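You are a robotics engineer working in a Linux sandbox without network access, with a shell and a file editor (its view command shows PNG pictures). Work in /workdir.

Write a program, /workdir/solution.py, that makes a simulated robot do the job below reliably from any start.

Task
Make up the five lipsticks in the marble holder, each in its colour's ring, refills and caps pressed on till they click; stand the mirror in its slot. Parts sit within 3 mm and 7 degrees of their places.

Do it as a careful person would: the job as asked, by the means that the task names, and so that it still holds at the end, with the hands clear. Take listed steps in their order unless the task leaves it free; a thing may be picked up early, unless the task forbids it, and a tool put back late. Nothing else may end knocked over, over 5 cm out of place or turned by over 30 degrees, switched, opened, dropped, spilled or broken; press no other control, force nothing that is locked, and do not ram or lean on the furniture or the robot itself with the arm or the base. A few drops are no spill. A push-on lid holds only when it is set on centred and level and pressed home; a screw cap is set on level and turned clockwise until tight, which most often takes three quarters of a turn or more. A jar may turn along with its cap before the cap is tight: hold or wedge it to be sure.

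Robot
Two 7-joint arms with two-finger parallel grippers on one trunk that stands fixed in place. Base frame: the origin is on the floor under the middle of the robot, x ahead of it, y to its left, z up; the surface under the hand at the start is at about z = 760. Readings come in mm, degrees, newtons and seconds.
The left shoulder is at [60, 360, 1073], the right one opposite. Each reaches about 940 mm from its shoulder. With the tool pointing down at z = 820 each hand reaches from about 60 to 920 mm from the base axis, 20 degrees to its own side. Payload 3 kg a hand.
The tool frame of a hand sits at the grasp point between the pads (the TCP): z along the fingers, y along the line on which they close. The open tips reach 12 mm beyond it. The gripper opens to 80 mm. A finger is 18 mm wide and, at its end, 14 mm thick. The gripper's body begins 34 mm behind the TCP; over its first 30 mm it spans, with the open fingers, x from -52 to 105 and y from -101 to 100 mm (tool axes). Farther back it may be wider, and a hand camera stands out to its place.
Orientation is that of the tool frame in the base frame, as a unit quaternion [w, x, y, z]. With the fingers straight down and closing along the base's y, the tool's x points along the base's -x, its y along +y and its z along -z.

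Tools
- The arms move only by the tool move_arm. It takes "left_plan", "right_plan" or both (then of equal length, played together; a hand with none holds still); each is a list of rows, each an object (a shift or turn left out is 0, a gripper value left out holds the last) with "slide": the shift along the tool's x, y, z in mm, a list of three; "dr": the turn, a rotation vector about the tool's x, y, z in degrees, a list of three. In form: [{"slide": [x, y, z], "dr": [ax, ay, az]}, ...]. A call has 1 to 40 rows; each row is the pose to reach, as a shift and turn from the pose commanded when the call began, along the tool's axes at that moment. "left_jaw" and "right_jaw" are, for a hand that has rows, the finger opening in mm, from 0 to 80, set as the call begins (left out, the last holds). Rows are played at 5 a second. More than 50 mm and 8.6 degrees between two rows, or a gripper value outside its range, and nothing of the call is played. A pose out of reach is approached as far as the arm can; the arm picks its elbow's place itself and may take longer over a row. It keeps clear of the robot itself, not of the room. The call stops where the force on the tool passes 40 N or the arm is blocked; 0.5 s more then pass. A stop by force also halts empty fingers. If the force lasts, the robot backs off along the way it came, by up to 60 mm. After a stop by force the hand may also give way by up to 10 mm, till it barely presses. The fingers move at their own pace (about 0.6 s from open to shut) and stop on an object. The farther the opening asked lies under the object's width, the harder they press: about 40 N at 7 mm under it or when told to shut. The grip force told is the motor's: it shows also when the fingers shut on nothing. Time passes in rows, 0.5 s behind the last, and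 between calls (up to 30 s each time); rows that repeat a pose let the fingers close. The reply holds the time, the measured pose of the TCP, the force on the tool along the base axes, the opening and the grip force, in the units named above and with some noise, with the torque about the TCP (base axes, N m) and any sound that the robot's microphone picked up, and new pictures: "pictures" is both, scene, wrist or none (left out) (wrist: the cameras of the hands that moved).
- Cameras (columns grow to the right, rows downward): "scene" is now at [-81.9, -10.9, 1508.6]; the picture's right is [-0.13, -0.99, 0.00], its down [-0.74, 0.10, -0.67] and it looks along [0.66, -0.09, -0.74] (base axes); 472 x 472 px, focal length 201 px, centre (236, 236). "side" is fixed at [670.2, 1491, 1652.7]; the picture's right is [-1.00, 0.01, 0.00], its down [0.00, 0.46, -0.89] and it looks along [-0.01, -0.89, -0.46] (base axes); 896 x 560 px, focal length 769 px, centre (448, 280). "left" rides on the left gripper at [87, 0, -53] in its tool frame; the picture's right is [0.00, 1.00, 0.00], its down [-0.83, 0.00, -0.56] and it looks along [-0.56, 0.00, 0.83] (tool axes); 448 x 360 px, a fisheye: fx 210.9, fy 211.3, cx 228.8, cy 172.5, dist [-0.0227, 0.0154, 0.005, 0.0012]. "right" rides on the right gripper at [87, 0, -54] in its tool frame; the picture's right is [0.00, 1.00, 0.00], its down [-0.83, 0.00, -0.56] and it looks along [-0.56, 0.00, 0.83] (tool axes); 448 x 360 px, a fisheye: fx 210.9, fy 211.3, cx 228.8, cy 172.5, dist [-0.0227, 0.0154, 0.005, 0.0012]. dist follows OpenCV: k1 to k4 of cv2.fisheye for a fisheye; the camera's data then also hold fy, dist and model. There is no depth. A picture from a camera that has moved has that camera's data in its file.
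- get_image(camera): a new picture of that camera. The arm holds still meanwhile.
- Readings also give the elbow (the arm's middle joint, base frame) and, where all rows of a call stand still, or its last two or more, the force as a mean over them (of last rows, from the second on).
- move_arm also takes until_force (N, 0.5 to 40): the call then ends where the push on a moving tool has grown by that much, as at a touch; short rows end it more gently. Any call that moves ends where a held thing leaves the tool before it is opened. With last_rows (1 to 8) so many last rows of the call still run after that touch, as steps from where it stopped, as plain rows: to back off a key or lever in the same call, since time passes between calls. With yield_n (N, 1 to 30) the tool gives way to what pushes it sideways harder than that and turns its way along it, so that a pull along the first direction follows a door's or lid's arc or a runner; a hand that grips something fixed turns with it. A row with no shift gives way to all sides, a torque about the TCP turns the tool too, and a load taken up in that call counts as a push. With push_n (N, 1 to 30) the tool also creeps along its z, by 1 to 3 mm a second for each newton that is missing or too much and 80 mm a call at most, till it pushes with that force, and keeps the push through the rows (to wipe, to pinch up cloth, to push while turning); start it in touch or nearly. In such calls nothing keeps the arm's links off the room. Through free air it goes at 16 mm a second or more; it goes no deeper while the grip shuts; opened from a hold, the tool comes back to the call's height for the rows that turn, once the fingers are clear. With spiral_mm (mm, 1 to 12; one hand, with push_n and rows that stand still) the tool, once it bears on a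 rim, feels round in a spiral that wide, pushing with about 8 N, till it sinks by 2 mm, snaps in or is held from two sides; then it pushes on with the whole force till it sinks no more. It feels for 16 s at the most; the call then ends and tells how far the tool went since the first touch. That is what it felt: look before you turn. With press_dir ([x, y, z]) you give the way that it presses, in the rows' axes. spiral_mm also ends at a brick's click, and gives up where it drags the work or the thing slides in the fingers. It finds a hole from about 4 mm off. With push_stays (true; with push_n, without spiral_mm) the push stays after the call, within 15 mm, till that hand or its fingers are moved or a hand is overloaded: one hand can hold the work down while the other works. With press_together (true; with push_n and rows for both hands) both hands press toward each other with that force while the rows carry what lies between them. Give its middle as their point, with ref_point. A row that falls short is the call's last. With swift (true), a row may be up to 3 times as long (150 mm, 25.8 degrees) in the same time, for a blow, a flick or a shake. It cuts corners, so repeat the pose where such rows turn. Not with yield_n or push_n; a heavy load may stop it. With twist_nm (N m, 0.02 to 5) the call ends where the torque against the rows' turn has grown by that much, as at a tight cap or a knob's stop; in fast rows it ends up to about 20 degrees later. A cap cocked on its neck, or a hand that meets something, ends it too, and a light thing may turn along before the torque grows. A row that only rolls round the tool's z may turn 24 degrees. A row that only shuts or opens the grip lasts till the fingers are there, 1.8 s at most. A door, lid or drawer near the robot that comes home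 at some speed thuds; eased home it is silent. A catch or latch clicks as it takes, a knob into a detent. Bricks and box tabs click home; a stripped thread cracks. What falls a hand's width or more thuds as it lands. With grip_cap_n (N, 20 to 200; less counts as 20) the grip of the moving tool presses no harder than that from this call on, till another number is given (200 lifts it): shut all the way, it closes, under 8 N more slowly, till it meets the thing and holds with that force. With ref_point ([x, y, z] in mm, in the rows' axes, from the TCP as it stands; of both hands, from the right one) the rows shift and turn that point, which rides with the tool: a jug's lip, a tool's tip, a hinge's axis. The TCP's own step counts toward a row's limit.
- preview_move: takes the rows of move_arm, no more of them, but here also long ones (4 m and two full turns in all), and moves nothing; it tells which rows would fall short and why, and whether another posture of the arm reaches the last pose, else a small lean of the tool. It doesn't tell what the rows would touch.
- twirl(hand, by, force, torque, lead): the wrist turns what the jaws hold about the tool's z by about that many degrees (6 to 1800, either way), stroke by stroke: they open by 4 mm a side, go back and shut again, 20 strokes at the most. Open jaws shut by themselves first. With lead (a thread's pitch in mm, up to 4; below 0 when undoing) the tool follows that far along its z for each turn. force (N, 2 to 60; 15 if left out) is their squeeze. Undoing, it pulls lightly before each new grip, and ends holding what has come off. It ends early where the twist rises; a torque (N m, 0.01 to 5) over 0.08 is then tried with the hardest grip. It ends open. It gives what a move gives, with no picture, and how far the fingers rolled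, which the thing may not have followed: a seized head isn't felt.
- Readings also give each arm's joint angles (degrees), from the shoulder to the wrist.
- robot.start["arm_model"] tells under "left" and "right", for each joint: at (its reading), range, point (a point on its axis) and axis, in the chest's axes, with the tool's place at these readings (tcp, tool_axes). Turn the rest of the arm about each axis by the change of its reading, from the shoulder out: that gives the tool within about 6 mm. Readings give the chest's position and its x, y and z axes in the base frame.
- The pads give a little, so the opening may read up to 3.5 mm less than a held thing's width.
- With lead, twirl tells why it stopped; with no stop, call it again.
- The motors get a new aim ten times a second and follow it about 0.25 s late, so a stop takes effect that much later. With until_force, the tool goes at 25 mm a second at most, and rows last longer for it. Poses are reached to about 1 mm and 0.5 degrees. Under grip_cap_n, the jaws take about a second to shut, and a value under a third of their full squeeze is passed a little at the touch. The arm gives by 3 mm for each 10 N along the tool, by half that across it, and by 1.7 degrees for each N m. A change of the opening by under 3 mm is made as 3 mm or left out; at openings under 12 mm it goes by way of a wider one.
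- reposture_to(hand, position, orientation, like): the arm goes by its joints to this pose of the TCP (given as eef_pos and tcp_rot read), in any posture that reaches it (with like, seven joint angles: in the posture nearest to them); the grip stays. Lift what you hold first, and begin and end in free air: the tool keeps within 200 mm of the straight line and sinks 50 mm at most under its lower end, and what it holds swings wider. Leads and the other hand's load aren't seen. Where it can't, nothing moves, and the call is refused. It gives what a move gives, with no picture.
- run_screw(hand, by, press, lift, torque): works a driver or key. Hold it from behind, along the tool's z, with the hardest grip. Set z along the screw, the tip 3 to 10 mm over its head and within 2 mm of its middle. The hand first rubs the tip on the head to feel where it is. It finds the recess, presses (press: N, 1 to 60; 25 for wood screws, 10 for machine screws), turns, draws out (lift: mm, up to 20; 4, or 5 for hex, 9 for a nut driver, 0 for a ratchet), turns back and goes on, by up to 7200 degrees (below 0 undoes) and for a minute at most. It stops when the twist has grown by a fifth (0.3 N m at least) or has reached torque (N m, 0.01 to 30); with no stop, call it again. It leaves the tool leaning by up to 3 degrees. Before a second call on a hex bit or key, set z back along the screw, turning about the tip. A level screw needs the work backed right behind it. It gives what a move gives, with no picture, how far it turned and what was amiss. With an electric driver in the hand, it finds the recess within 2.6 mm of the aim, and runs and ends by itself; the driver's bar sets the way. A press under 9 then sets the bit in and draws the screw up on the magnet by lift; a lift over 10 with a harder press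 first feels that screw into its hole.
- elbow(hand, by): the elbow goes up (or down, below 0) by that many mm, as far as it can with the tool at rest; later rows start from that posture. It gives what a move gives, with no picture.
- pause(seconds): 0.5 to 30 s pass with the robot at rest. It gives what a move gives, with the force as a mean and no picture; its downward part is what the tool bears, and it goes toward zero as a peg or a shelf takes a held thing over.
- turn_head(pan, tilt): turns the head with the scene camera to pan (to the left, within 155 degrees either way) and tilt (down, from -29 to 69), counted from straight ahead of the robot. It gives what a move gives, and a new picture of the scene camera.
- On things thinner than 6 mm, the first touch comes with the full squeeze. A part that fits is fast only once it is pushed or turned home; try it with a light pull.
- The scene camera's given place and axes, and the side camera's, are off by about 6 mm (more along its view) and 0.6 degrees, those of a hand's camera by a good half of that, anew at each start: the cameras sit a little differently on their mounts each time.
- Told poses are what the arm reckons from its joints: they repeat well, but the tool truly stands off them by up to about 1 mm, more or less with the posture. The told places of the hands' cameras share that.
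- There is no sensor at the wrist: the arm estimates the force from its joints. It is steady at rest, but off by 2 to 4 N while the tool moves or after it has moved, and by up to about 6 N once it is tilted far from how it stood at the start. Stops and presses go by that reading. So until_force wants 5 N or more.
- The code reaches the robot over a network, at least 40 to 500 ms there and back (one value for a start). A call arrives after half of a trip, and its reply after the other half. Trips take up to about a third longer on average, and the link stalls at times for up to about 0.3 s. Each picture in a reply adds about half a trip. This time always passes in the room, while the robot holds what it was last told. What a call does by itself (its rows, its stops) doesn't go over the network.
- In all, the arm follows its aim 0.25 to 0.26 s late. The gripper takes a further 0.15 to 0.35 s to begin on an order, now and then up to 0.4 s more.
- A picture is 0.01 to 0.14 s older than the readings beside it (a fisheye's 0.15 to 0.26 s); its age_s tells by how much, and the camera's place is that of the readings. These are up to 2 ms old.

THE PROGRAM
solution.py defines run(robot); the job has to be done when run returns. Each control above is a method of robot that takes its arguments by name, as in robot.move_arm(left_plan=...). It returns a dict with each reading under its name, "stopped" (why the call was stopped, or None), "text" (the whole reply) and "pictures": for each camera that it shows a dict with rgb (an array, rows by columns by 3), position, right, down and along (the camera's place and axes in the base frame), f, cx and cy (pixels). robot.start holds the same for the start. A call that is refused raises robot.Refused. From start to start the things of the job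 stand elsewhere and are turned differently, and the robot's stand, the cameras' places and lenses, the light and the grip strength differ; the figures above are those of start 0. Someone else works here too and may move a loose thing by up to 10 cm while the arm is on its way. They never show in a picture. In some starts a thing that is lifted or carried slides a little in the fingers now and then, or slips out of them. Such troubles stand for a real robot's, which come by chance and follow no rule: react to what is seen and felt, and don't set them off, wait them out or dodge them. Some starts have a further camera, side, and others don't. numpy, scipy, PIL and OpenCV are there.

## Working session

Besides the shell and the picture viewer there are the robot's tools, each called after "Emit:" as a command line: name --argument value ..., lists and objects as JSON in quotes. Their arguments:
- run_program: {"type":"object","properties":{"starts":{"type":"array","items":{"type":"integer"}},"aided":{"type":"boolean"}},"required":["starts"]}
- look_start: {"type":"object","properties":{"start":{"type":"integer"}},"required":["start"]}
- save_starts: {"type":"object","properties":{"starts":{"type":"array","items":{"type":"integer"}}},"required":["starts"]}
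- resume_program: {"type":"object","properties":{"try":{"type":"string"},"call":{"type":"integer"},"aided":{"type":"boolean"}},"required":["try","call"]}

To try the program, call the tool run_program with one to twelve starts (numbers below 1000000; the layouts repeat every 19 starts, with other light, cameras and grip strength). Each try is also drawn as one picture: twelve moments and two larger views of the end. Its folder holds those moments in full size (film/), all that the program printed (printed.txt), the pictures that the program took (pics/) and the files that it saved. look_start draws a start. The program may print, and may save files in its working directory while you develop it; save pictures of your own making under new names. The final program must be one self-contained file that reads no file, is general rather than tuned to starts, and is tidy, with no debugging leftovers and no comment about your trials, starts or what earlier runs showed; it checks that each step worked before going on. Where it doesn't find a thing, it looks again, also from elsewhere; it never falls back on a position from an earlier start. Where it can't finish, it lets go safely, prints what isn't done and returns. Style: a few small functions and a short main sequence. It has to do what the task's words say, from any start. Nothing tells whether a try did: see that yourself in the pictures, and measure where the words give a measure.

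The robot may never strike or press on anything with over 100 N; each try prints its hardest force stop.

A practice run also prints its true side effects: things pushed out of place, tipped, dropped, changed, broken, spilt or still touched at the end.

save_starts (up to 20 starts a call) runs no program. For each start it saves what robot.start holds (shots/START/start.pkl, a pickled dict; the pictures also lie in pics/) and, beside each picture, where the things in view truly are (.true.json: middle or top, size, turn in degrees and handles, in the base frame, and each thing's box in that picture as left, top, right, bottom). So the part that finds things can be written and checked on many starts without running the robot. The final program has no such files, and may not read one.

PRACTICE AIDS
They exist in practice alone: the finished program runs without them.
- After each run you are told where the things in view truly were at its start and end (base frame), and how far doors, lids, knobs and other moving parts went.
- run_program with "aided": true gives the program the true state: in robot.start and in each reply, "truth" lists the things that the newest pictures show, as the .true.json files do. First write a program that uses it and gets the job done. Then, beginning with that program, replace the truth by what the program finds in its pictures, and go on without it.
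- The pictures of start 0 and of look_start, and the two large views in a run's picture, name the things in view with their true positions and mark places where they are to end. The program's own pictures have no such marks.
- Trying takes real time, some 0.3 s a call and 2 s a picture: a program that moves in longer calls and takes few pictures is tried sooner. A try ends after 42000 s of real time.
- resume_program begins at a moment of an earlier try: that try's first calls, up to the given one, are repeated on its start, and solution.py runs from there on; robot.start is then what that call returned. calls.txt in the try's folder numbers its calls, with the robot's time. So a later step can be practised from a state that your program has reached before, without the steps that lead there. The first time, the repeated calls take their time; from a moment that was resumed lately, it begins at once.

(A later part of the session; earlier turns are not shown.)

```bash
cd /workdir && cat src/i_job.py
```

```text
# ---------------------------------------------------------------- picking and passing

def hover_over(plan):
    return at_height(plan.position - 30 * plan.axes[:, 2], max(plan.position[2] + 85, 875)), plan.axes


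def feel_to(arm, position, slack, step=5):
    """Go on gently to a position; true if the hand comes that near to it before it meets something twice."""
    return any(arm.move(position, step=step, until_force=7) or np.linalg.norm(arm.position - position) < slack for _ in range(2))


def rise(arm, back=0):
    """Draw the hand back along its fingers, then straight up."""
    if back:
        arm.shift(-back * arm.axes[:, 2], 8)
    arm.move(at_height(arm.position, max(arm.position[2], arm.transit)), step=20)


def holds(arm, part, slack=1.5):
    return arm.grips(2 * part.radius - 3.2, 2 * part.radius + slack)


def check_load(arm):
    if not holds(arm, arm.held, 40):
        raise Trouble(f"the {arm.held} slipped")


def reach_down(arm, position, axes, opening, way=-UP):
    """Bring the fingers down to a pose, for the last stretch along a way, or back off where they meet something."""
    near = position - 22 * way
    arm.go(at_height(near, arm.position[2]), axes, step=12, hold=1, jaw=opening)
    if not (feel_to(arm, near, 1) and feel_to(arm, position, 3, 2.5)):
        rise(arm, 8)
        raise Trouble("the fingers met something")


def accept(scene, plan):
    """Refuse a tight plan, since a new look may show a better one; with each refusal a tighter one will do."""
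    if plan.score < max(POOR - 2 * scene.refusals, WORST):
        scene.refusals += 1
        raise Trouble(f"there is no room for the fingers at the {plan.part}")


def approach(scene, plan):
    """Look closely at the part, plan anew for where it really is and bring the fingers there."""
    arm, part, before = plan.arm, plan.part, copy.copy(plan.part)
    if not sight_part(scene, look_twice(scene, arm, *hover_over(plan)), part) and len(scene.tries_at(part)) < 2:
        scene.tried.append((part.centre, plan.axes))
        raise Trouble(f"the {part} isn't where it was")
    if plan.use == "pushed":
        plan = replace(plan, position=plan.position + part.centre - before.centre)
        plan.score = min(plan.score, -np.linalg.norm(part.centre - before.centre))
    else:
        plan = plan_grasp(scene, arm, part, plan.use, plan if part.axis @ before.axis > 0 else None)
    dbg('grasp', plan.row, plan.score, plan.position, *yaw_and_lean(plan.axes), plan.opening)
    scene.tried.append((part.centre, plan.axes))
    accept(scene, plan)
    if angle_between(arm.axes, plan.axes) > 5:
        travel(scene, arm, *hover_over(plan))
    if not arm.reaches((plan.position, plan.axes)):
        raise Trouble(f"the {part} can't be reached that way")
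    reach_down(arm, plan.position, plan.axes, plan.opening, -UP if plan.use == "pushed" else plan.axes[:, 2])
    return plan


def pick(scene, plan):
    """Take a part and lift it."""
    arm, part, plan = plan.arm, plan.part, approach(scene, plan)
    arm.set_jaw(0)
    if not holds(arm, part, 40 if plan.use == "moved" else 1.5):
        arm.set_jaw(plan.opening)
        rise(arm, 22)
        raise Trouble(f"the fingers missed the {part}")
    arm.held = arm.centred(part)
    scene.parts.remove(part)
    scene.refusals = 0
    rise(arm, 22)
    check_load(arm)


def push(scene, plan):
    """Push a lying part to where it can be grasped."""
    arm, plan = plan.arm, approach(scene, plan)
    feel_to(arm, arm.position + plan.stroke, 0, 2.5)
    arm.shift(-3 * unit(plan.stroke), 3)
    rise(arm)
    survey(scene, arm)


def sight_load(giver, taker, part):
    """The part in the giver's fingers as the taker's camera sees it from two sides."""
    spot, lean = part.point(part.length + 45), lean_of(-part.axis)
    views = [taker.look(spot, attitude(yaw, lean), 80) for yaw in (-90 * taker.sign, 0)]
    for view, finger in itertools.product(views, np.split(in_base(*giver.pose, fingers(giver.opening - 2)), 2)):
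        hide(view, finger)
    patch = Patch(views, part.colour, part.centre, 1.0, least=0)
    found = patch.fit_free(part, np.eye(3), np.cross([giver.axes[:, 1]], part.axis))
    dbg('in giver', (found.centre - part.centre) @ giver.axes, (found.axis - part.axis) @ giver.axes, found.quality)
    note('giver', giver)
    if found.quality < 0.25:
        raise Trouble(f"the {part} doesn't show in the fingers")
    giver.held = found.carried(giver.pose, TOOL)
    return found


def pass_over(scene, giver, taker):
    """Hand a part that is held by its lower end to the other hand, which takes it along its axis."""
    lean = np.degrees(np.arccos(-giver.held.axis[2])) / 2
    spot = at_height(scene.middle * [1, 0.5, 1], 880 + 101 * np.sin(np.radians(lean)) - 35 * np.cos(np.radians(lean)))
    travel(scene, giver, spot, attitude(90 * taker.sign, (0, taker.sign * lean)))
    check_load(giver)
    part = giver.load
    travel(scene, taker, part.point(part.length + 110), attitude(-90 * taker.sign, lean_of(-part.axis)))
    part = sight_load(giver, taker, part)
    pad_top = ((in_base(*giver.pose, PAD) - part.point(0)) @ part.axis).max()
    tips = max(GRIPS[part.kind][2], pad_top + 1.5)
    if tips > GRIPS[part.kind][1] - 4:
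        raise Trouble(f"the {part} sits too deep in the fingers")
    pitch = reaching_pitch(scene, taker, part)
    position = part.point(tips + 12 + 9 * np.sin(np.radians(pitch)))
    axes = attitude(0, lean_of(-part.axis)) @ turn([0, pitch, 0])
    taker.go(position + 45 * part.axis, axes, step=12, hold=1, jaw=2 * part.radius + 9)
    taker.move(position + 30 * part.axis, axes, step=8)
    arrived = feel_to(taker, position, 2, 4)
    if arrived:
        taker.set_jaw(0)
    if not (arrived and holds(taker, part)):
        taker.set_jaw(2 * part.radius + 9)
        taker.shift(70 * part.axis, 10)
        raise Trouble(f"the {taker.side} hand didn't get the {part}")
    taker.held, giver.held = taker.centred(part), None
    giver.set_jaw(2 * part.radius + 16)
    giver.shift(-70 * giver.axes[:, 2], 15)
    park(scene, giver)


def put_down(scene, arm):
    """Set the held part down at a clear place on a tray."""
    position, axes = plan_rest(scene, arm)
    travel(scene, arm, at_height(position, CARRY), axes)
    arm.go(position + 55 * UP, axes, step=12)
    if feel_to(arm, position + 6 * UP, 1):
        arm.move(position - 3 * UP, step=1, until_force=7)
    scene.parts.append(arm.load)
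    arm.set_jaw(arm.opening + 10)
    arm.held = None
    rise(arm, 22)


# ---------------------------------------------------------------- fitting

# How far above its place each part first meets something, and how near to its place it has to get before it is pressed.
FITS = {"case": (18, 6.5), "refill": (10, 4.5), "cap": (48, 9)}
TAPS = sorted(grid(np.arange(-3, 4), np.arange(-2, 3), [0]).reshape(-1, 3) * 0.9, key=lambda t: np.hypot(t[0], 1.5 * t[1]))[:25]


def lower_into(arm, home, axes, depth, slack, step=1.5, taps=25):
    """Lower what the hand holds by the last depth to its home pose, tapping around where it meets a rim. True if it went in."""
    for z in (20, 13, 6):
        arm.go(home + (depth + z) * UP, axes, step=10)
    for tap in TAPS[1:taps + 1]:
        arm.move(at_height(arm.position, home[2] - slack - 2), step=step, until_force=7)
        dbg('tap', (arm.position - home) @ axes * [1, 1, -1], arm.force, arm.opening)
        if not arm.clicked and (not arm.grips(2.5, 80) or arm.position[2] < home[2] - slack - 1):
            break
        if arm.clicked or arm.position[2] < home[2] + slack:
            return True
        aside = at_level(home + axes @ tap - arm.position, 0)
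        arm.shift(6 * UP, 3)
        arm.shift(aside)
    arm.shift((depth + 20) * UP, 6)
    return False


def press(arm):
    """Press down in steps until a click is heard, the force gets large or the fingers slide."""
    start, pressed = arm.position[2], 0
    while not arm.clicked and arm.force[2] < 30 and arm.position[2] > start - 4 and pressed < 25:
        arm.shift(-2.5 * UP, 1.5, hold=2)
        pressed += 2.5
    dbg('pressed', pressed, arm.position[2] - start, arm.force, arm.clicked)
    arm.shift(max(pressed - start + arm.position[2], 0) * UP, 4)


def press_from_above(arm, seat):
    """Press a cap home by its top, or a refill by its sleeve's shoulder, with the fingertips."""
    top, opening = (28, 13.5) if seat.kind == "refill" else (seat.length, 0)
    arm.shift((seat.point(top)[2] + 18 - arm.position[2]) * UP, 6)
    arm.set_jaw(opening)
    arm.shift(-10 * UP, 1.5, until_force=7)
    press(arm)
    arm.set_jaw(2 * seat.radius + 9)


def press_home(scene, arm, seat):
    """Press the part that the hand holds in its place till it clicks, let go of it and see that it stays."""
    if seat.kind != "case":
        press(arm)
    arm.set_jaw(arm.opening + 9)
    arm.held = None
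    if seat.kind != "case" and not arm.clicked:
        press_from_above(arm, seat)
    name = seat.kind, seat.colour
    scene.clicked += [name] * arm.clicked
    scene.placed += [name] * (name not in scene.placed)
    rise(arm)
    dbg('seated', str(seat), arm.clicked)
    if name not in read_holder(scene, arm):
        raise Trouble(f"the {seat} doesn't show in the holder")


def insert(scene, arm):
    """Put the held part into its place in the holder."""
    held = arm.held
    if abs(arm.angles[2]) > 2 * TWISTED:
        park(scene, arm)
    arm.lift_elbow()
    aim_at_holder(scene, arm, lambda: plan_seating(scene, arm, held))
    check_load(arm)
    sight_held(arm)
    arm.clicked = False
    if not lower_into(arm, *plan_seating(scene, arm, held), *FITS[held.kind]):
        raise Trouble(f"the {held} doesn't go in")
    press_home(scene, arm, scene.seat(held.kind, held.colour))


def press_again(scene, arms, kind, colour):
    """Take hold of a part that stands in its place without having clicked, and press it home."""
    arm = free_arm(scene, arms, scene.seat(kind, colour).centre)
    held = Part(kind, colour, (GRIPS[kind][2] + 12 - PROFILES[kind][-1][1] / 2) * UP, -UP)
    reach_down(arm, *aim_at_holder(scene, arm, lambda: plan_seating(scene, arm, held)), 2 * held.radius + 9)
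    arm.clicked = False
    arm.set_jaw(0)
    press_home(scene, arm, scene.seat(kind, colour))
    if not arm.clicked:
        raise Trouble(f"the {held} doesn't click")


def take_mirror(arm, mirror):
    reach_down(arm, *mirror_grasp(arm, mirror), 20)
    arm.set_jaw(0)
    if not arm.grips(2.5, 7):
        arm.set_jaw(20)
        raise Trouble("the fingers missed the mirror")
    arm.has_mirror = True
    arm.shift(25 * UP, 4)


def steady_mirror(arm):
    """Leave the mirror so little play that it can't tip, let it settle and draw the fingers off it."""
    arm.set_jaw(9)
    arm.move(hold=6)
    arm.shift(30 * UP, 3)
    rise(arm)


def bear_down(arm, position, force):
    """Press down toward a position with up to this force and ease off. True if the hand met something."""
    if not arm.move(position, step=1.5, until_force=force):
        return True
    short = arm.position[2] - position[2]
    arm.shift(short * UP, 4)
    return short > 4


def set_mirror(arm, slot, rim):
    """Lower the mirror into a slot whose rim is at that height and let go of it. True if it went in."""
    home, axes = mirror_grasp(arm, slot)
    depth = rim - slot[3]
    # A press on the rim beside the slot squares the mirror in the fingers and tells how low it hangs.
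    beside = home + depth * UP + 6.3 * heading(slot[2] + 90)
    arm.go(beside + 26 * UP, axes, step=10, hold=1)
    if not (bear_down(arm, beside - 14 * UP, 22) and arm.grips(2.5, 7)):
        rise(arm)
        raise Trouble("the mirror doesn't meet the slot's rim")
    drop, arm.clicked = arm.position[2] - rim, False
    arm.shift(6 * UP, 3, hold=2, pictures="wrist")
    home = at_height(home - sight_held_mirror(arm, drop) * axes[:, 0], slot[3] + drop)
    if not lower_into(arm, home, axes, depth, 3, step=0.75, taps=13):
        return False
    arm.has_mirror = False
    steady_mirror(arm)
    return True


def insert_mirror(scene, arm):
    """Put the held mirror into its slot in the holder."""
    for _ in range(3):
        aim_at_holder(scene, arm, lambda: mirror_grasp(arm, scene.slot()))
        if set_mirror(arm, scene.slot(), HOLDER_TOP):
            scene.mirror = scene.slot()
            return
    raise Trouble("the mirror doesn't go in")


def return_mirror(scene, arm):
    """Put the held mirror back where it was taken from."""
    position, axes = mirror_grasp(arm, scene.mirror)
    travel(scene, arm, at_height(position, TRANSIT), axes)
    if not set_mirror(arm, scene.mirror, HOLDER_TOP if scene.in_holder(scene.mirror) else MIRROR_STAND_TOP):
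        raise Trouble("the mirror doesn't go back")


# ---------------------------------------------------------------- the job

ATTEMPTS, MOVES = 10, 20  # for each step of the job, and for each attempt at a kind of part


def free_arm(scene, arms, point):
    """The arm on a point's side, with the other one out of its way."""
    for arm in arms.values():
        if arm.side != scene.side_of(point) or arm.twisted:
            park(scene, arm)
    return arms[scene.side_of(point)]


def get_ready(scene, arms):
    """Calibrate both cameras and find everything."""
    for arm in arms.values():
        spot = np.array([480, 330 * arm.sign, HIGH])
        arm.go(at_height(arm.position, HIGH))
        arm.go(spot, attitude(0))
        arm.untwist(spot, attitude(0))
    for arm, other in itertools.permutations(arms.values()):
        arm.eye.mount = np.zeros(6)
        find_holder(scene, arm)
        scene.middle = scene.holder
        park(scene, other)
        calibrate_eye(scene, arm)
        survey(scene, arm)


def fit_next(scene, arms, kind):
    """Bring one part of a kind into the holder, or to where it is easier to take."""
    plan = choose(scene, arms, kind)
    dbg('==', str(plan.part), plan.use, plan.arm.side, plan.score, plan.stroke)
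    snapshot(scene, arms)
    accept(scene, plan)
    arm = free_arm(scene, arms, plan.part.centre)
    if plan.use == "pushed":
        return push(scene, plan)
    pick(scene, plan)
    if plan.use == "moved":
        put_down(scene, arm)
    elif plan.use == "passed":
        taker = arms["left" if arm.side == "right" else "right"]
        pass_over(scene, arm, taker)
        insert(scene, taker)
    else:
        insert(scene, arm)


def fit_all(scene, arms, kind):
    """Fit the parts of one kind that are still to go in."""
    for _ in range(MOVES):
        if scene.due(kind):
            fit_next(scene, arms, kind)
    for colour in scene.unclicked(kind):
        press_again(scene, arms, kind, colour)


def stand_mirror(scene, arms):
    """Bring the mirror into its slot, anew where it sits crooked, and nudge it upright where it leans."""
    if scene.mirror is None:
        raise Trouble("the mirror doesn't show")
    dbg('== mirror')
    snapshot(scene, arms)
    arm = free_arm(scene, arms, scene.mirror)
    for _ in range(6):
        mirror = sight_mirror(scene, arm)
        if mirror[4] or not scene.in_holder(mirror):
            take_mirror(arm, mirror)
            insert_mirror(scene, arm)
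            continue
        position, axes = aim_at_holder(scene, arm, lambda: mirror_grasp(arm, scene.slot()))
        scene.mirror_placed = abs(at_height(mirror - scene.slot(), 0) @ axes[:, 1]) < 2
        if scene.mirror_placed:
            return
        reach_down(arm, position + 8 * UP, axes, 27)
        steady_mirror(arm)
    raise Trouble("the mirror doesn't show upright in its slot")


def clear_hands(scene, arms):
    """Set down what the hands hold and take them out of the way."""
    for arm in sorted(arms.values(), key=lambda arm: bool(arm.held or arm.has_mirror)):
        rise(arm)
        if arm.position[2] < arm.transit - 10:
            arm.shift(80 * arm.outward(arm.position) + 40 * UP, 10)
            arm.reposture(at_height(arm.position, HIGH), attitude(-90 * arm.sign))
        if arm.held and holds(arm, arm.held, 40):
            put_down(scene, arm)
        if arm.has_mirror and arm.grips(2.5, 7):
            return_mirror(scene, arm)
        arm.held, arm.has_mirror = None, False
        park(scene, arm)


def let_go(arm):
    """Lower what the hand still holds till it rests on something, and open the fingers."""
    if arm.held or arm.has_mirror:
        with contextlib.suppress(Trouble):
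            feel_to(arm, at_height(arm.position, TABLE), 0)
            arm.set_jaw(arm.opening + 10)
            arm.held, arm.has_mirror = None, False
            rise(arm)


def recover(scene, arms, reach):
    """Empty both hands and look at everything anew."""
    clear_hands(scene, arms)
    seen = []
    for arm in arms.values():
        seen += read_holder(scene, arm)
        park(scene, arm)
    scene.clicked = [(kind, colour) for kind, colour in scene.clicked if ("case", colour) in seen]
    scene.placed = list(dict.fromkeys(seen + scene.clicked))
    for arm in arms.values():
        survey(scene, arm, reach)


def persist(step, scene, arms, *details, look_anew=True):
    """Do a step of the job; after each trouble look at everything anew, farther around, and go on with it."""
    for attempt in range(ATTEMPTS):
        try:
            if attempt and look_anew:
                recover(scene, arms, min(160 + 40 * attempt, 320))
            step(scene, arms, *details)
            return True
        except Trouble as trouble:
            dbg('TROUBLE', trouble)
            print(f"Trouble: {trouble}.")
    return False


def report(scene):
    undone = [f"the {colour} {kind} isn't in" for kind in PROFILES for colour in COLOURS if (kind, colour) not in scene.placed]
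    undone += [f"the {colour} {kind} didn't click" for kind in PROFILES for colour in scene.unclicked(kind)]
    undone += ["the mirror isn't in its slot"] * (not scene.mirror_placed)
    print(f"Not done: {'; '.join(undone)}." if undone else "The five lipsticks are made up and the mirror is in its slot.")


def run(robot):
    scene, arms = Scene(), {side: Arm(robot, side) for side in ("left", "right")}
    if persist(get_ready, scene, arms, look_anew=False):
        for kind in PROFILES:
            persist(fit_all, scene, arms, kind)
        persist(stand_mirror, scene, arms)
        persist(clear_hands, scene, arms, look_anew=False)
    for arm in arms.values():
        let_go(arm)
    report(scene)
```

```bash
cd /workdir && cat src/a_base.py src/f_arm.py
```

```text
"""Make up five lipsticks in the marble holder and stand the mirror in its slot.

Everything is found with the two wrist cameras, which are first calibrated on the
holder's rings. Standing parts go straight to the holder. A lying part is lifted by
its lower end and passed to the other hand, which takes it along its axis.
Lengths are in mm, angles in degrees, forces in N; a part's axis points from its
lower to its upper end.
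"""
import contextlib
import copy
import itertools
from dataclasses import dataclass, replace

import cv2
import numpy as np
from scipy import ndimage
from scipy.optimize import least_squares, linear_sum_assignment
from scipy.spatial.transform import Rotation

UP = np.array([0.0, 0.0, 1.0])
TABLE, TRAY_FLOOR, TRAY_RIM, HOLE_FLOOR, HOLDER_TOP = 760.0, 765.0, 771.5, 768.0, 786.0

# In the order of the rings, with log(R/G) and log(B/G) of each paint.
COLOURS = {"red": (0.85, 0.03), "pink": (0.53, 0.2), "orange": (0.56, -0.38),
           "purple": (0.44, 0.42), "brown": (0.33, -0.16)}
WOOD = (0.11, -0.165)
# Each kind of part as a stack of cylinders: from, to, radius, is gold.
PROFILES = {"case": [(0, 30, 11, False), (30, 41, 8.25, True)],
            "refill": [(0, 9, 5.25, True), (9, 28, 8.2, True), (28, 43, 6, False), (43, 46, 4, False)],
            "cap": [(0, 5, 11, True), (5, 54, 11, False)]}
SEATS = {"case": HOLE_FLOOR, "refill": 799.0, "cap": 798.0}  # the height of each part's lower end when it is home
CELL = 2.0
RING_PITCH, RING_ROW, SLOT_ROW = 44.0, -10.0, 30.5


class Trouble(Exception):
    """A step went wrong; the scene needs a new look."""


# ---------------------------------------------------------------- geometry

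def unit(v):
    v = np.asarray(v, float)
    return v / (np.linalg.norm(v, axis=-1, keepdims=True) + 1e-12)


def heading(angle):
    """The level unit vector at this angle from the base's x."""
    a = np.radians(angle)
    return np.stack([np.cos(a), np.sin(a), np.zeros_like(a)], -1)


def bearing(v):
    return np.degrees(np.arctan2(v[1], v[0]))


def turn(vector):
    return Rotation.from_rotvec(vector, degrees=True).as_matrix()


def at_height(point, z):
    return np.array([point[0], point[1], z], float)


def at_level(points, z):
    return points * [1, 1, 0] + z * UP


def ramp(x, low, high):
    return np.clip((x - low) / (high - low), 0, 1)


def beyond(a, b):
    """The distance to a solid's corner, from the distances beyond its two faces (below nil: inside it)."""
    return np.hypot(np.maximum(a, 0), np.maximum(b, 0)) + np.minimum(np.maximum(a, b), 0)


def grid(*ranges):
    return np.stack(np.meshgrid(*ranges, indexing="ij"), -1)


def place(pose, local):
    """Points of a level thing's own frame in the base frame; pose is x, y, angle (or rows of them)."""
    pose, local = np.asarray(pose, float)[..., None, :3], np.asarray(local, float)
    along, across = heading(pose[..., 2]), heading(pose[..., 2] + 90)
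    return pose * [1, 1, 0] + local[..., :1] * along + local[..., 1:2] * across + local[..., 2:] * UP


def refine(score, start, spread, rounds=10, count=40):
    """Climb score, which rates rows of parameters, by the cross-entropy method."""
    rng = np.random.default_rng(0)
    best, shape = np.array(start, float), np.diag(np.asarray(spread, float))
    for _ in range(rounds):
        draws = rng.standard_normal((count // 2, len(best)))
        draws = np.vstack([draws, -draws])
        elite = draws[np.argsort(-score(best + draws @ shape))[:count // 5]]
        best = best + elite.mean(0) @ shape
        shape = np.linalg.cholesky(0.25 * np.eye(len(best)) + 0.6 * elite.T @ elite / len(elite)).T @ shape
    return best, float(score(best[None])[0])


# ---------------------------------------------------------------- the arms

TOOL = (np.zeros(3), np.eye(3))
NEAREST, REACH = 255.0, 760.0  # how near to the shoulder and how far from it the wrist moves with ease
TWISTED = 40.0  # the turn of the upper arm from which on the elbow is out of its usual place
CARRY, TRANSIT, HIGH = 870.0, 920.0, 1080.0


def attitude(yaw, lean=(0, 0)):
    """The tool's axes: fingers down but leaning toward the base's x and y; at yaw 0 the camera is on the robot's side."""
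    return turn([lean[1], -lean[0], 0]) @ turn([0, 0, yaw]) @ np.diag([-1.0, 1, -1])


def lean_of(direction):
    return unit(direction[:2]) * np.degrees(np.arctan2(np.hypot(*direction[:2]), -direction[2]))


def yaw_and_lean(axes):
    lean = lean_of(axes[:, 2])
    return -bearing(attitude(0, lean).T @ axes[:, 0]), lean


def angle_between(axes, other):
    return np.degrees(Rotation.from_matrix(axes.T @ other).magnitude())


class Arm:
    """One arm, moved along straight lines, with its wrist camera and what it holds (in the tool frame)."""

    def __init__(self, robot, side):
        self.robot, self.side, self.sign = robot, side, 1 if side == "left" else -1
        self.shoulder = np.array([60, 360 * self.sign, 1073.0])
        self.eye, self.held, self.has_mirror, self.clicked = Eye(), None, False, False
        self.read(robot.start)

    def call(self, control, **arguments):
        try:
            return getattr(self.robot, control)(**arguments)
        except self.robot.Refused as refusal:
            raise Trouble(f"{control} was refused: {refusal}") from refusal

    def read(self, reply):
        w, x, y, z = reply[f"{self.side}_tcp_rot"]
        self.reply, self.angles = reply, reply[f"{self.side}_joint angles"]
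        self.opening, self.grip = reply[f"{self.side}_opening"], reply[f"{self.side}_finger_force"]
        self.position = np.array(reply[f"{self.side}_eef_pos"], float)
        self.axes = Rotation.from_quat([x, y, z, w]).as_matrix()
        self.force = np.array(reply.get(f"{self.side}_mean force", reply[f"{self.side}_contact_force"]), float)
        self.clicked |= "snap" in str(reply.get("heard"))

    @property
    def pose(self):
        return self.position, self.axes

    @property
    def load(self):
        """The held part in the base frame."""
        return self.held.carried(TOOL, self.pose)

    @property
    def transit(self):
        """The least height for crossing the table; a part is carried low, so that it can't fall far."""
        return CARRY if self.held else TRANSIT

    def centred(self, part):
        """A part in the tool frame, once the fingers have shut on it."""
        held = part.carried(self.pose, TOOL)
        axis = held.axis * ([0, 1, 0] if self.opening > 2 * part.radius + 14 else [1, 0, 1])
        return replace(held, centre=held.centre * [1, 0, 1], axis=unit(axis))

    def wrist_turn(self, position, yaw):
        """The yaw in the middle of the wrist's range at a position, and how far this yaw is from it."""
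        middle = bearing(position - self.shoulder) - 45 * self.sign
        return middle, (yaw - middle + 180) % 360 - 180

    def overreach(self, positions, axes):
        """How far the wrist would be beyond easy reach in these poses."""
        return np.linalg.norm(positions - 210 * axes[..., 2] - self.shoulder, axis=-1) - REACH

    def cramp(self, positions, axes):
        """How far the wrist would be too near to the shoulder in these poses, or on its way up from them."""
        x, y, z = (positions - 210 * axes[..., 2] - self.shoulder).T
        return NEAREST - np.hypot(np.hypot(x, y) - 88, np.maximum(z, 0))

    def outward(self, position):
        return unit(at_level(position - self.shoulder, 0))

    def within_reach(self, position, axes):
        return position + (max(self.cramp(position, axes), 0) - max(self.overreach(position, axes), 0)) * self.outward(position)

    def lift_elbow(self):
        if abs(self.angles[2]) > 25 and self.angles[1] > 15:
            self.read(self.call("elbow", hand=self.side, by=200))

    @property
    def twisted(self):
        return abs(self.angles[2]) > TWISTED

    def reposture(self, position, axes):
        """Go by the joints to a pose high in free air, with the arm in its usual posture."""
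        x, y, z, w = Rotation.from_matrix(axes).as_quat()
        swing, yaw = bearing(position - self.shoulder), sum(self.wrist_turn(position, yaw_and_lean(axes)[0]))
        with contextlib.suppress(Trouble):
            self.read(self.call("reposture_to", hand=self.side, position=list(position), orientation=[w, x, y, z],
                                like=[-self.sign * swing, -25, 0, 140, 0, 65, self.sign * (yaw - swing)]))

    def untwist(self, position, axes):
        if self.twisted:
            self.reposture(position, axes)

    def path(self, start, end, step):
        """Poses from one pose to another that keep off the shoulder and turn the wrist the way that its range allows."""
        (yaw0, lean0), (yaw1, lean1) = yaw_and_lean(start[1]), yaw_and_lean(end[1])
        yaw0, yaw1 = sum(self.wrist_turn(start[0], yaw0)), sum(self.wrist_turn(end[0], yaw1))
        if abs((yaw1 - yaw0 + 180) % 360 - 180) < 8:
            yaw1 = yaw0 + (yaw1 - yaw0 + 180) % 360 - 180
        turned = np.hypot(yaw1 - yaw0, np.linalg.norm(lean1 - lean0))
        count = int(np.ceil(max(np.linalg.norm(end[0] - start[0]) / step, turned / 8, 1)))
        poses = [(start[0] + t * (end[0] - start[0]), attitude(yaw0 + t * (yaw1 - yaw0), lean0 + t * (lean1 - lean0)))
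                 for t in np.arange(1, count + 1) / count]
        allowed = max(self.cramp(*start), self.cramp(*end), 0)
        return [(position + max(self.cramp(position, axes) - allowed, 0) * self.outward(position), axes)
                for position, axes in poses]

    def plan(self, poses):
        return {f"{self.side}_plan": [{"slide": list(self.axes.T @ (position - self.position)),
                                       "dr": list(Rotation.from_matrix(self.axes.T @ axes).as_rotvec(degrees=True))}
                                      for position, axes in poses]}

    def move(self, position=None, axes=None, step=35, hold=0, jaw=None, **options):
        """Go straight to a pose. True if nothing stopped the hand."""
        end = (self.position if position is None else np.array(position, float), self.axes if axes is None else axes)
        poses = self.path(self.pose, end, step) + [end] * hold
        if jaw is not None:
            options[f"{self.side}_jaw"] = float(np.clip(jaw, 0, 80))
        for first in range(0, len(poses), 40):
            self.read(self.call("move_arm", **self.plan(poses[first:first + 40]), **options))
            if self.reply["stopped"]:
                return False
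        return True

    def go(self, position=None, axes=None, **options):
        """Move through free air, and make sure that the hand got there."""
        position, axes = self.position if position is None else position, self.axes if axes is None else axes
        for _ in range(2):
            if not self.move(position, axes, **options):
                raise Trouble(f"the {self.side} hand was stopped: {self.reply['stopped']}")
            if np.linalg.norm(self.position - position) < 6 and angle_between(self.axes, axes) < 3:
                return
        raise Trouble(f"the {self.side} hand fell short")

    def shift(self, vector, step=35, **options):
        return self.move(self.position + vector, step=step, **options)

    def set_jaw(self, opening):
        if not self.move(hold=4, jaw=opening):
            self.move(hold=4, jaw=opening)

    def grips(self, least, most):
        return self.grip > 8 and least < self.opening < most

    def reaches(self, *poses):
        """Whether the arm can go through these poses from where it is."""
        stops = [self.pose, *poses]
        path = [pose for a, b in zip(stops, stops[1:]) for pose in self.path(a, b, 45)[::-3][::-1]]
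        return "every row is in reach" in self.call("preview_move", **self.plan(path))["text"]

    def view(self):
        view = View(self.reply["pictures"][self.side], self.eye, self.opening)
        if self.held:
            hide_part([view], self.load, 3)
        return view

    def look(self, position=None, axes=None, jaw=None):
        self.go(position, axes, hold=2, jaw=jaw, pictures="wrist")
        return self.view()
```

```bash
cd /workdir && cat src/g_plan.py
```

```text
# ---------------------------------------------------------------- planning

def mirrored(points):
    return np.vstack([points, np.multiply(points, [1, -1, 1])])


# The hand's outline in the tool frame; a finger's y counts from its pad.
FINGER = np.vstack([grid([-9, -4.5, 0, 4.5, 9], [0, 3.5, 7, 10.5, 14], [12]).reshape(-1, 3),
                    grid([-9, 9], [0, 7], [5, -2, -9, -17, -25]).reshape(-1, 3),
                    [(x, y, z) for x in (-9, 0, 9) for y, z in ((14, 6), (14, -1), (14, -8), (21, -16), (28, -25))]])
BODY = np.vstack([[(k * x, y, z) for x, z in ((0, -35), (7.5, -35), (15, -35), (19, -45), (23, -55), (30, -75))
                   for k in (-1, 1) if x or k > 0 for y in np.linspace(-101, 101, 27)],
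                  grid([-52, -44, -36, -28], [-16, -8, 0, 8, 16], [-44]).reshape(-1, 3),
                  [(x, y, z) for x, z in ((40, -76), (50, -74), (57, -71), (63, -68), (69, -64), (75, -60), (84, -54), (93, -48),
                                          (99, -57), (105, -66), (96, -86), (-52, -64), (-52, -84)) for y in (-14, -7, 0, 7, 14)],
                  grid([-25, 25], [-101, 101], [-100]).reshape(-1, 3),
                  np.vstack([52 * CIRCLE[::3] - z * UP for z in range(107, 300, 30)])])
WRIST = np.vstack([68 * CIRCLE[::3] + z * UP for z in (-45, 0, 45)])
PAD = grid([-9, 9], [0], [-8, 12]).reshape(-1, 3)
TIP = grid([-9, 9], [0, 14], [12]).reshape(-1, 3)
# The stretch of each part that takes a grip, and the height that parts the giving fingers from the taking ones.
GRIPS = {"case": (0, 30, 20), "refill": (9, 28, 18), "cap": (0, 54, 28)}
SKEWS = {"case": 35, "refill": 22, "cap": 50}  # how far from square the fingers may shut on a part just to move it
GOOD, FAIR, POOR, WORST = -3.0, -4.5, -8.0, -14.0


@dataclass
class Plan:
    """What an arm is to do with a part: take it to go 'in', be 'passed' on or be 'moved', or have it 'pushed'."""
    arm: Arm
    part: Part
    use: str
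    score: float
    position: np.ndarray = None
    axes: np.ndarray = None
    opening: float = 0.0
    row: np.ndarray = None
    stroke: np.ndarray = None


def in_base(positions, axes, local):
    return positions[..., None, :] + local @ np.swapaxes(axes, -1, -2)


def fingers(openings):
    return mirrored(FINGER) + np.multiply.outer(openings, mirrored(0 * FINGER + [0, 0.5, 0]))


def body_room(scene, arm, positions, axes):
    """For each pose, the room left around the gripper's body, its camera and the wrist."""
    points = in_base(positions, axes, BODY)
    joint = positions - 210 * axes[..., 2]
    wrist = (joint + 88 * unit(at_level(arm.shoulder - joint, 0)))[..., None, :] + WRIST
    known = np.minimum(scene.gap(points), points[..., 2] - TRAY_FLOOR)
    unknown = scene.clutter_gap(np.concatenate([points, wrist], -2)).min(-1) - 2
    return np.minimum(known.min(-1) - 0.3 * np.maximum(2 - known, 0).sum(-1), unknown) - 3


def finger_room(scene, positions, axes, openings):
    points = in_base(positions, axes, fingers(openings))
    floor = points[..., 2] - floor_at(scene.trays.values(), positions)[..., None]
    return np.minimum.reduce([scene.gap(points), scene.clutter_gap(points), floor + 0.7]).min(-1)


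def risk(room):
    return 4 * np.exp(-np.maximum(room, 0)) + 8 * np.maximum(-room, 0)


def grasp_poses(part, rows):
    """Tool poses for rows of: spin about the part's axis, pitch from along it, height on it, offset across it, skew."""
    first = unit(np.cross(part.axis, [0, 1, 0] if abs(part.axis[2]) > 0.9 else UP))
    spun = np.column_stack([first, np.cross(part.axis, first), part.axis]) @ turn(rows[:, :1] * UP)
    axes = spun @ turn(rows[:, 1:2] * [0, 1, 0]) @ attitude(0) @ turn(rows[:, 4:5] * UP)
    return part.point(rows[:, 2]) + rows[:, 3:4] * spun[..., 0], axes


def width_between(part, positions, axes):
    """The opening at which the pads first touch the part."""
    skin = np.vstack([np.linspace(*np.split(rims, 2), 9).reshape(-1, 3) for rims in outline(part, 0)])
    local = (skin - positions[:, None]) @ axes
    return 2 * np.maximum((abs(local[..., 1]) * ramp(abs(local[..., 0]), 16, 11)).max(-1), part.radius)


def reaching_pitch(scene, arm, part):
    """The slant in the fingers that a part needs for this arm to reach its place with the hand leaning."""
    return np.clip(0.35 * arm.overreach(scene.seat(part.kind, part.colour).centre + 60 * UP, attitude(0)), 0, 20)


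def posture_score(scene, arm, part, positions, axes):
    """How well these poses at a part suit the arm; those that failed there before count less."""
    lean = np.degrees(np.arccos(np.clip(-axes[:, 2, 2], -1, 1)))
    twist = abs(arm.wrist_turn(part.centre, bearing(-axes[..., 0].T))[1])
    excess = [lean - 32, twist + 0.8 * lean - 150, arm.overreach(positions, axes) / 10, arm.cramp(positions, axes) / 10]
    repeats = sum(np.einsum("nij,ij->n", axes, other) > 2.94 for other in scene.tries_at(part))
    return -(lean / 25) ** 2 - (twist / 170) ** 4 - 2.5 * repeats - 2 * np.maximum(excess, 0).sum(0)


def grip_score(scene, arm, part, use, rows):
    """How good these grips are in free air."""
    positions, axes = grasp_poses(part, rows)
    low, high, split = GRIPS[part.kind]
    line = (part.point(np.arange(low + 0.5, high)) - positions[:, None]) @ axes
    bite = ramp(np.minimum(9 - abs(line[..., 0]), 10 - abs(line[..., 2] - 2)), -2, 4).sum(-1)
    pad = (in_base(positions, axes, PAD) - part.point(0)) @ part.axis
    skew = np.degrees(np.arcsin(np.minimum(abs(axes[..., 1] @ part.axis), 1)))
    if part.kind != "refill":
        skew = np.minimum(skew, 30 + 2 * (90 - skew))  # from end to end
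    lowest = in_base(positions, axes, mirrored(TIP + [0, part.radius, 0]))[..., 2].min(-1)
    excess = [10 * (1.5 - bite), skew - SKEWS[part.kind], floor_at(scene.trays.values(), part.centre) - lowest,
              abs(line[..., 1].mean(-1)) - (0 if part.kind == "refill" else 6) - 3]
    if use == "in":
        excess += [abs(rows[:, 1]) - 24, 5 * (abs(rows[:, 3]) - 0.5), 5 * (split - pad.min(-1)), 5 * (5 - bite),
                   reaching_pitch(scene, arm, part) - abs(rows[:, 1])]
    if use == "passed":
        excess += [rows[:, 1] + 88, -160 - rows[:, 1], 5 * (pad.max(-1) - split + 1), 5 * (3.5 - bite)]
    return posture_score(scene, arm, part, positions, axes) + 1.5 * np.log(np.clip(bite, 0.1, 12) / 12) \
        - (skew / SKEWS[part.kind]) ** 2 - 2 * np.maximum(excess, 0).sum(0)


def room_score(scene, arm, part, positions, axes, play):
    """How clear of other things the hand stays as it comes to these grips, with some play a side, and shuts."""
    others, width = scene.without(part), width_between(part, positions, axes)
    opening = np.minimum(width + 2 * np.clip(play, 1, 6), 80)
    near = np.minimum.reduce([finger_room(others, positions, axes, width)] +
                             [finger_room(others, positions - back * axes[..., 2], axes, opening) for back in (0, 8, 18)])
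    wide = np.minimum(*(body_room(scene, arm, positions - back * axes[..., 2], axes) for back in (0, 20)))
    score = -risk(near / 1.3) - risk(wide / 4) - risk((opening - width) / 2.6) - 0.01 * abs(width + 2 * play - opening)
    if scene.tries_at(part):  # what stood in the way may be larger than it looks
        score -= 4 * np.exp(-np.maximum(scene.clutter_gap(in_base(positions, axes, BODY)).min(-1), 0) / 14)
    return score


def plan_grasp(scene, arm, part, use, like=None):
    """The best grasp of a part for a use, or the best one near an earlier grasp."""
    def score(rows):
        rows = rows * free
        return grip_score(scene, arm, part, use, rows) + room_score(scene, arm, part, *grasp_poses(part, rows), rows[:, 5])
    pitch, offset = {"in": ((-24, 24), 0.5), "passed": ((-160, -88), 14), "moved": ((-180, 180), 14)}[use]
    free = np.array([1, 1, 1, 1, use == "moved", 1])
    rows = free * np.random.default_rng(0).uniform([0, pitch[0], -5, -offset, -95, 1.5],
                                                   [360, pitch[1], part.length + 5, offset, 95, 5], (120000, 6))
    axes = grasp_poses(part, rows)[1]
    alike = np.einsum("nij,ij->n", axes, like.axes) > 2.8 if like else True
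    rows = rows[np.argsort(~((axes[:, 2, 2] < -0.82) & alike), kind="stable")[:600 if like else 10000]]
    rows = rows[np.argsort(grip_score(scene, arm, part, use, rows) < -7, kind="stable")[:700 if use == "moved" else 300]]
    starts = [*rows[np.argsort(-score(rows))[:4]], *([like.row] if like else [])]
    spread = [5, 4, 2, min(offset, 1.5), 5, 0.7]
    row, best = max((refine(score, start, spread, 10, 20) for start in starts), key=lambda fit: fit[1])
    positions, axes = grasp_poses(part, free * row[None])
    opening = width_between(part, positions, axes)[0] + 2 * np.clip(row[5], 1, 6)
    return Plan(arm, part, use, best, positions[0], axes[0], opening, free * row)


def ease(scene, arm, part):
    """What a lying part's place costs a plain grasp across its middle; nil for a good place."""
    spot = part.point(np.mean(GRIPS[part.kind][:2]))
    leans = [along * part.axis + across * np.cross(UP, part.axis) for along in (-25, 0, 25) for across in (-12, 0, 12)]
    leans += [lean + 0.3 * max(arm.cramp(spot, attitude(0, lean)) + 8, 0) * -arm.outward(spot) for lean in leans[1::3]]
    axes = np.array([attitude(bearing(part.axis) + flip, lean) for flip in (0, 180) for lean in leans])
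    positions = spot - 9 * axes[..., 2]
    lowest = in_base(positions, axes, mirrored(TIP + [0, part.radius + 4, 0]))[..., 2].min(-1)
    lifts = np.maximum(floor_at(scene.trays.values(), spot) + 2 - lowest, 0)
    positions += np.outer(lifts, UP)
    scores = posture_score(scene, arm, part, positions, axes) + room_score(scene, arm, part, positions, axes, 4)
    return min((scores - 0.4 * lifts).max() + 1.5, 0)


def push_poses(part, way, rows):
    """Tool poses and openings for a push with the leading edge of one fingertip.

    The rows hold two leans, the yaw, the edge's place above the axis, behind and beside the part,
    and the opening, whose sign tells the finger.
    """
    sliding = abs(way @ part.axis) > 0.5
    middle, extent = (part.centre, part.length / 2) if sliding else (part.point(np.mean(GRIPS[part.kind][:2])), part.radius)
    axes = turn(rows[:, :3] * [1, 1, 0]) @ turn(rows[:, 2:3] * UP) @ attitude(0)
    openings = np.clip(abs(rows[:, 6]), 0, 80)
    corners = (TIP + np.multiply.outer(openings, [[0, 0.5, 0]])) * np.where(rows[:, 6:, None] < 0, [1, -1, 1], 1)
    corners = corners @ np.swapaxes(axes, 1, 2)
    lead = corners @ way - (corners @ way).max(1, keepdims=True)
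    weights = np.exp(lead / 2)[..., None]
    edges = (corners * weights).sum(1) / weights.sum(1)
    edges += np.outer((corners @ way).max(1) - edges @ way, way)
    spots = middle + rows[:, 3:4] * UP - (extent + rows[:, 4:5]) * way + rows[:, 5:6] * np.cross(UP, way)
    return spots - edges, axes, openings


def push_score(scene, arm, part, way, length, rows):
    positions, axes, openings = push_poses(part, way, rows)
    others, sliding = scene.without(part), abs(way @ part.axis) > 0.5
    stops = [positions + t * way for t in np.linspace(0, length + 3, 2 + int(length / 14))]
    near = np.minimum.reduce([finger_room(others, stop, axes, openings) for stop in stops]
                             + [part.gap(in_base(positions + z * UP, axes, fingers(openings))).min(-1) for z in (0, 5, 10)])
    wide = np.minimum.reduce([body_room(scene, arm, stop, axes) for stop in stops[::-2] + stops[:1]])
    skew = np.sin(2 * np.radians(rows[:, 2] - bearing(way))) ** 2
    excess = [rows[:, 3] - (0.25 if sliding else 0.6) * part.radius, abs(rows[:, 5]) - 0.2 * part.radius, 1 - rows[:, 4]]
    return posture_score(scene, arm, part, positions, axes) - risk(near / 1.3) - risk(wide / 4) \
        - 1.5 * np.maximum(excess, 0).sum(0) - 0.05 * rows[:, 4] - (1.2 if sliding else 0.5) * skew


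def plan_stroke(scene, arm, part, way, length):
    """The best way to push a lying part so far."""
    def score(rows):
        return push_score(scene, arm, part, way, length, rows)
    rows = np.random.default_rng(0).uniform([-30, -30, 0, 0, 3, 0, -95], [30, 30, 360, 4, 6, 0, 95], (2000, 7))
    rows[:, :2] *= np.linspace(0, 1, len(rows))[:, None] ** 0.3
    positions, axes, _ = push_poses(part, way, rows)
    rough = posture_score(scene, arm, part, positions, axes)
    for position, keep in ((positions, 500), (positions + length * way, 200)):
        best = np.argsort(-rough)[:3 * keep]
        rough[best] -= risk(body_room(scene, arm, position[best], axes[best]) / 6) - 99
    rows = rows[np.argsort(-rough)[:200]]
    row, best = max((refine(score, start, [5, 5, 8, 1.2, 1, 1, 10], 10, 20) for start in rows[np.argsort(-score(rows))[:4]]),
                    key=lambda fit: fit[1])
    positions, axes, openings = push_poses(part, way, row[None])
    return Plan(arm, part, "pushed", best, positions[0], axes[0], openings[0], row, (length + row[4]) * way)


def free_pushes(scene, part, ways):
    """Each push along these ways that runs the part into nothing and not toward the table's edge."""
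    def room(points):
        return np.minimum(others.gap(points), scene.clutter_gap(points) + 2).min()
    others, points = scene.without(part), np.vstack(outline(part, 0))
    front = min(np.mean([tray[0] for tray in scene.trays.values()]) - TRAY_HALF[0] - 28, part.centre[0] - 10)
    for way in ways:
        for length in (8, 13, 20, 30, 42, 56, 72, 90):
            swept = points + np.multiply.outer(np.arange(3, length + 4, 3), way)[:, None]
            if room(swept) < min(room(points), 0.5) - 1.5 or part.centre[0] + length * (way[0] - 0.15) < front:
                break
            yield way, length, replace(part, centre=part.centre + length * way)


def plan_push(scene, arm, part, ways):
    """The best push that brings a lying part to where it can be grasped."""
    best = Plan(arm, part, "pushed", -np.inf)
    pushes = [(ease(scene.without(part), arm, moved) - length / 80, way, length)
              for way, length, moved in free_pushes(scene, part, ways)]
    for way in ways:
        after, _, length = max((o for o in pushes if o[1] is way), key=lambda o: o[0], default=(-np.inf, way, 0))
        if after > max(best.score, POOR):
            plan = plan_stroke(scene, arm, part, way, length)
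            best = max(best, replace(plan, score=plan.score + after), key=lambda plan: plan.score)
    return best


def plan_pushes(scene, arm, part):
    """The best push along or across a lying part's axis, or the first of two if one won't do."""
    ways = list(heading(bearing(part.axis) + np.array([90, 270, 0, 180, 20, -20, 160, 200])))
    best, spent = plan_push(scene, arm, part, ways), None
    for way, length, moved in free_pushes(scene, part, ways):
        if best.score < FAIR and way is not spent:
            first = plan_stroke(scene, arm, part, way, length)
            if first.score < max(best.score, 2 * POOR):
                spent = way
            else:
                second = plan_push(scene.without(part), arm, moved, [w for w in ways[:4] if abs(w @ way) < 0.5])
                both = replace(first, score=first.score + min(second.score + 1, 0) - length / 80)
                best = max(best, both, key=lambda plan: plan.score)
    return best


def plan_clearing(scene, arms, part, neighbour):
    """Move a neighbour out of a part's way."""
    plan = plan_grasp(scene, arms[scene.side_of(neighbour.centre)], neighbour, "moved")
    after = plan_grasp(scene.without(neighbour), arms[scene.side_of(part.centre)], part, "moved").score
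    return replace(plan, score=plan.score + np.clip(after + 2.5, -4, 0))


def plan_seating(scene, arm, held):
    """The hand's pose that has a part, held like this, in its place in the holder."""
    yaws = np.arange(-180, 180, 5.0)
    axes = np.array([attitude(yaw) for yaw in yaws]) @ turn([0, np.degrees(np.arctan2(held.axis[0], -held.axis[2])), 0])
    positions = scene.seat(held.kind, held.colour).centre - axes @ held.centre
    askew = abs((yaws - scene.holder[2] + 90) % 180 - 90)
    twist = abs(arm.wrist_turn(positions[0], yaws)[1])
    cost = askew / 20 + np.maximum(askew - 45, 0) + twist / 100 + np.maximum(twist - 130, 0) \
        + np.maximum(arm.overreach(positions + 60 * UP, axes), 0) / 5
    return positions[cost.argmin()], axes[cost.argmin()]


def plan_rest(scene, arm):
    """The hand's pose that sets the held part down on a tray, clear of all and good to take from there."""
    held, tray, rng = arm.held, scene.trays[arm.side], np.random.default_rng(0)
    pitch = np.degrees(np.arctan2(held.axis[0], -held.axis[2]))
    lean = turn([0, (pitch + 45) % 90 - 45, 0])
    rests = []
    for x, y, yaw in rng.uniform([-60, -90, -180], [60, 90, 180], (250, 3)):
        axes = attitude(yaw) @ lean
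        axis = axes @ held.axis
        part = replace(held, centre=place(tray, [[x, y, TRAY_FLOOR + half_height(held.kind, axis[2])]])[0], axis=axis)
        position = part.centre - axes @ held.centre
        room = min(scene.gap(np.vstack(outline(part, 10))).min(), body_room(scene, arm, position, axes),
                   finger_room(scene, position + 3 * UP, axes, arm.opening + 12))
        twist = max(abs(arm.wrist_turn(position, a)[1]) for a in (yaw, yaw if abs(axis[2]) > 0.7 else bearing(axis)))
        apart = min([np.linalg.norm(other.centre - part.centre) for other in scene.parts] + [80])
        strain = max(twist - 120, arm.overreach(position, axes), arm.cramp(position, axes) + 15, 0)
        rests.append((min(room, 4) - strain + apart / 30 - np.hypot(x, y) / 100, part, position, axes))
    rests = sorted(rests, key=lambda o: -o[0])[:8]
    use = "in" if rests[0][1].axis[2] > 0.9 else "passed"
    return max(rests, key=lambda o: o[0] + plan_grasp(scene, arm, o[1], use).score)[2:]


def mirror_grasp(arm, mirror):
    foot, grip = on_mirror(mirror, np.outer([0, MIRROR_GRIP], UP))
    yaw = min(mirror[2] + np.array([0, 180]), key=lambda yaw: abs(arm.wrist_turn(grip, yaw)[1]))
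    return grip, attitude(yaw, lean_of(foot - grip))


def options(scene, arms, parts):
    """Plans for these parts, in rounds from the most to the least direct."""
    jobs = [(arms[scene.side_of(part.centre)], part) for part in parts]
    yield (plan_grasp(scene, arm, part, "in" if part.axis[2] > 0.9 else "passed") for arm, part in jobs)
    yield (plan_grasp(scene, arm, part, "moved") for arm, part in jobs)
    yield (plan_clearing(scene, arms, part, other) for part in parts for other in scene.parts
           if other is not part and np.linalg.norm(other.centre - part.centre) < 70)
    yield (plan_pushes(scene, arm, part) for arm, part in jobs if abs(part.axis[2]) < 0.7)


def choose(scene, arms, kind):
    """The plan for the next part of a kind: the first that is good, else the best of the first round with a fair one."""
    parts = [part for colour, part in scene.identify(kind).items() if colour in scene.due(kind)]
    if not parts:
        raise Trouble(f"no {kind} shows")
    best = None
    for plans in options(scene, arms, sorted(parts, key=lambda part: len(scene.tries_at(part)))):
        for plan in plans:
            dbg('  option', str(plan.part), plan.use, plan.score)
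            if plan.score > GOOD:
                return plan
            best = plan if best is None or plan.score > best.score else best
        if best.score > FAIR:
            break
    return best
```

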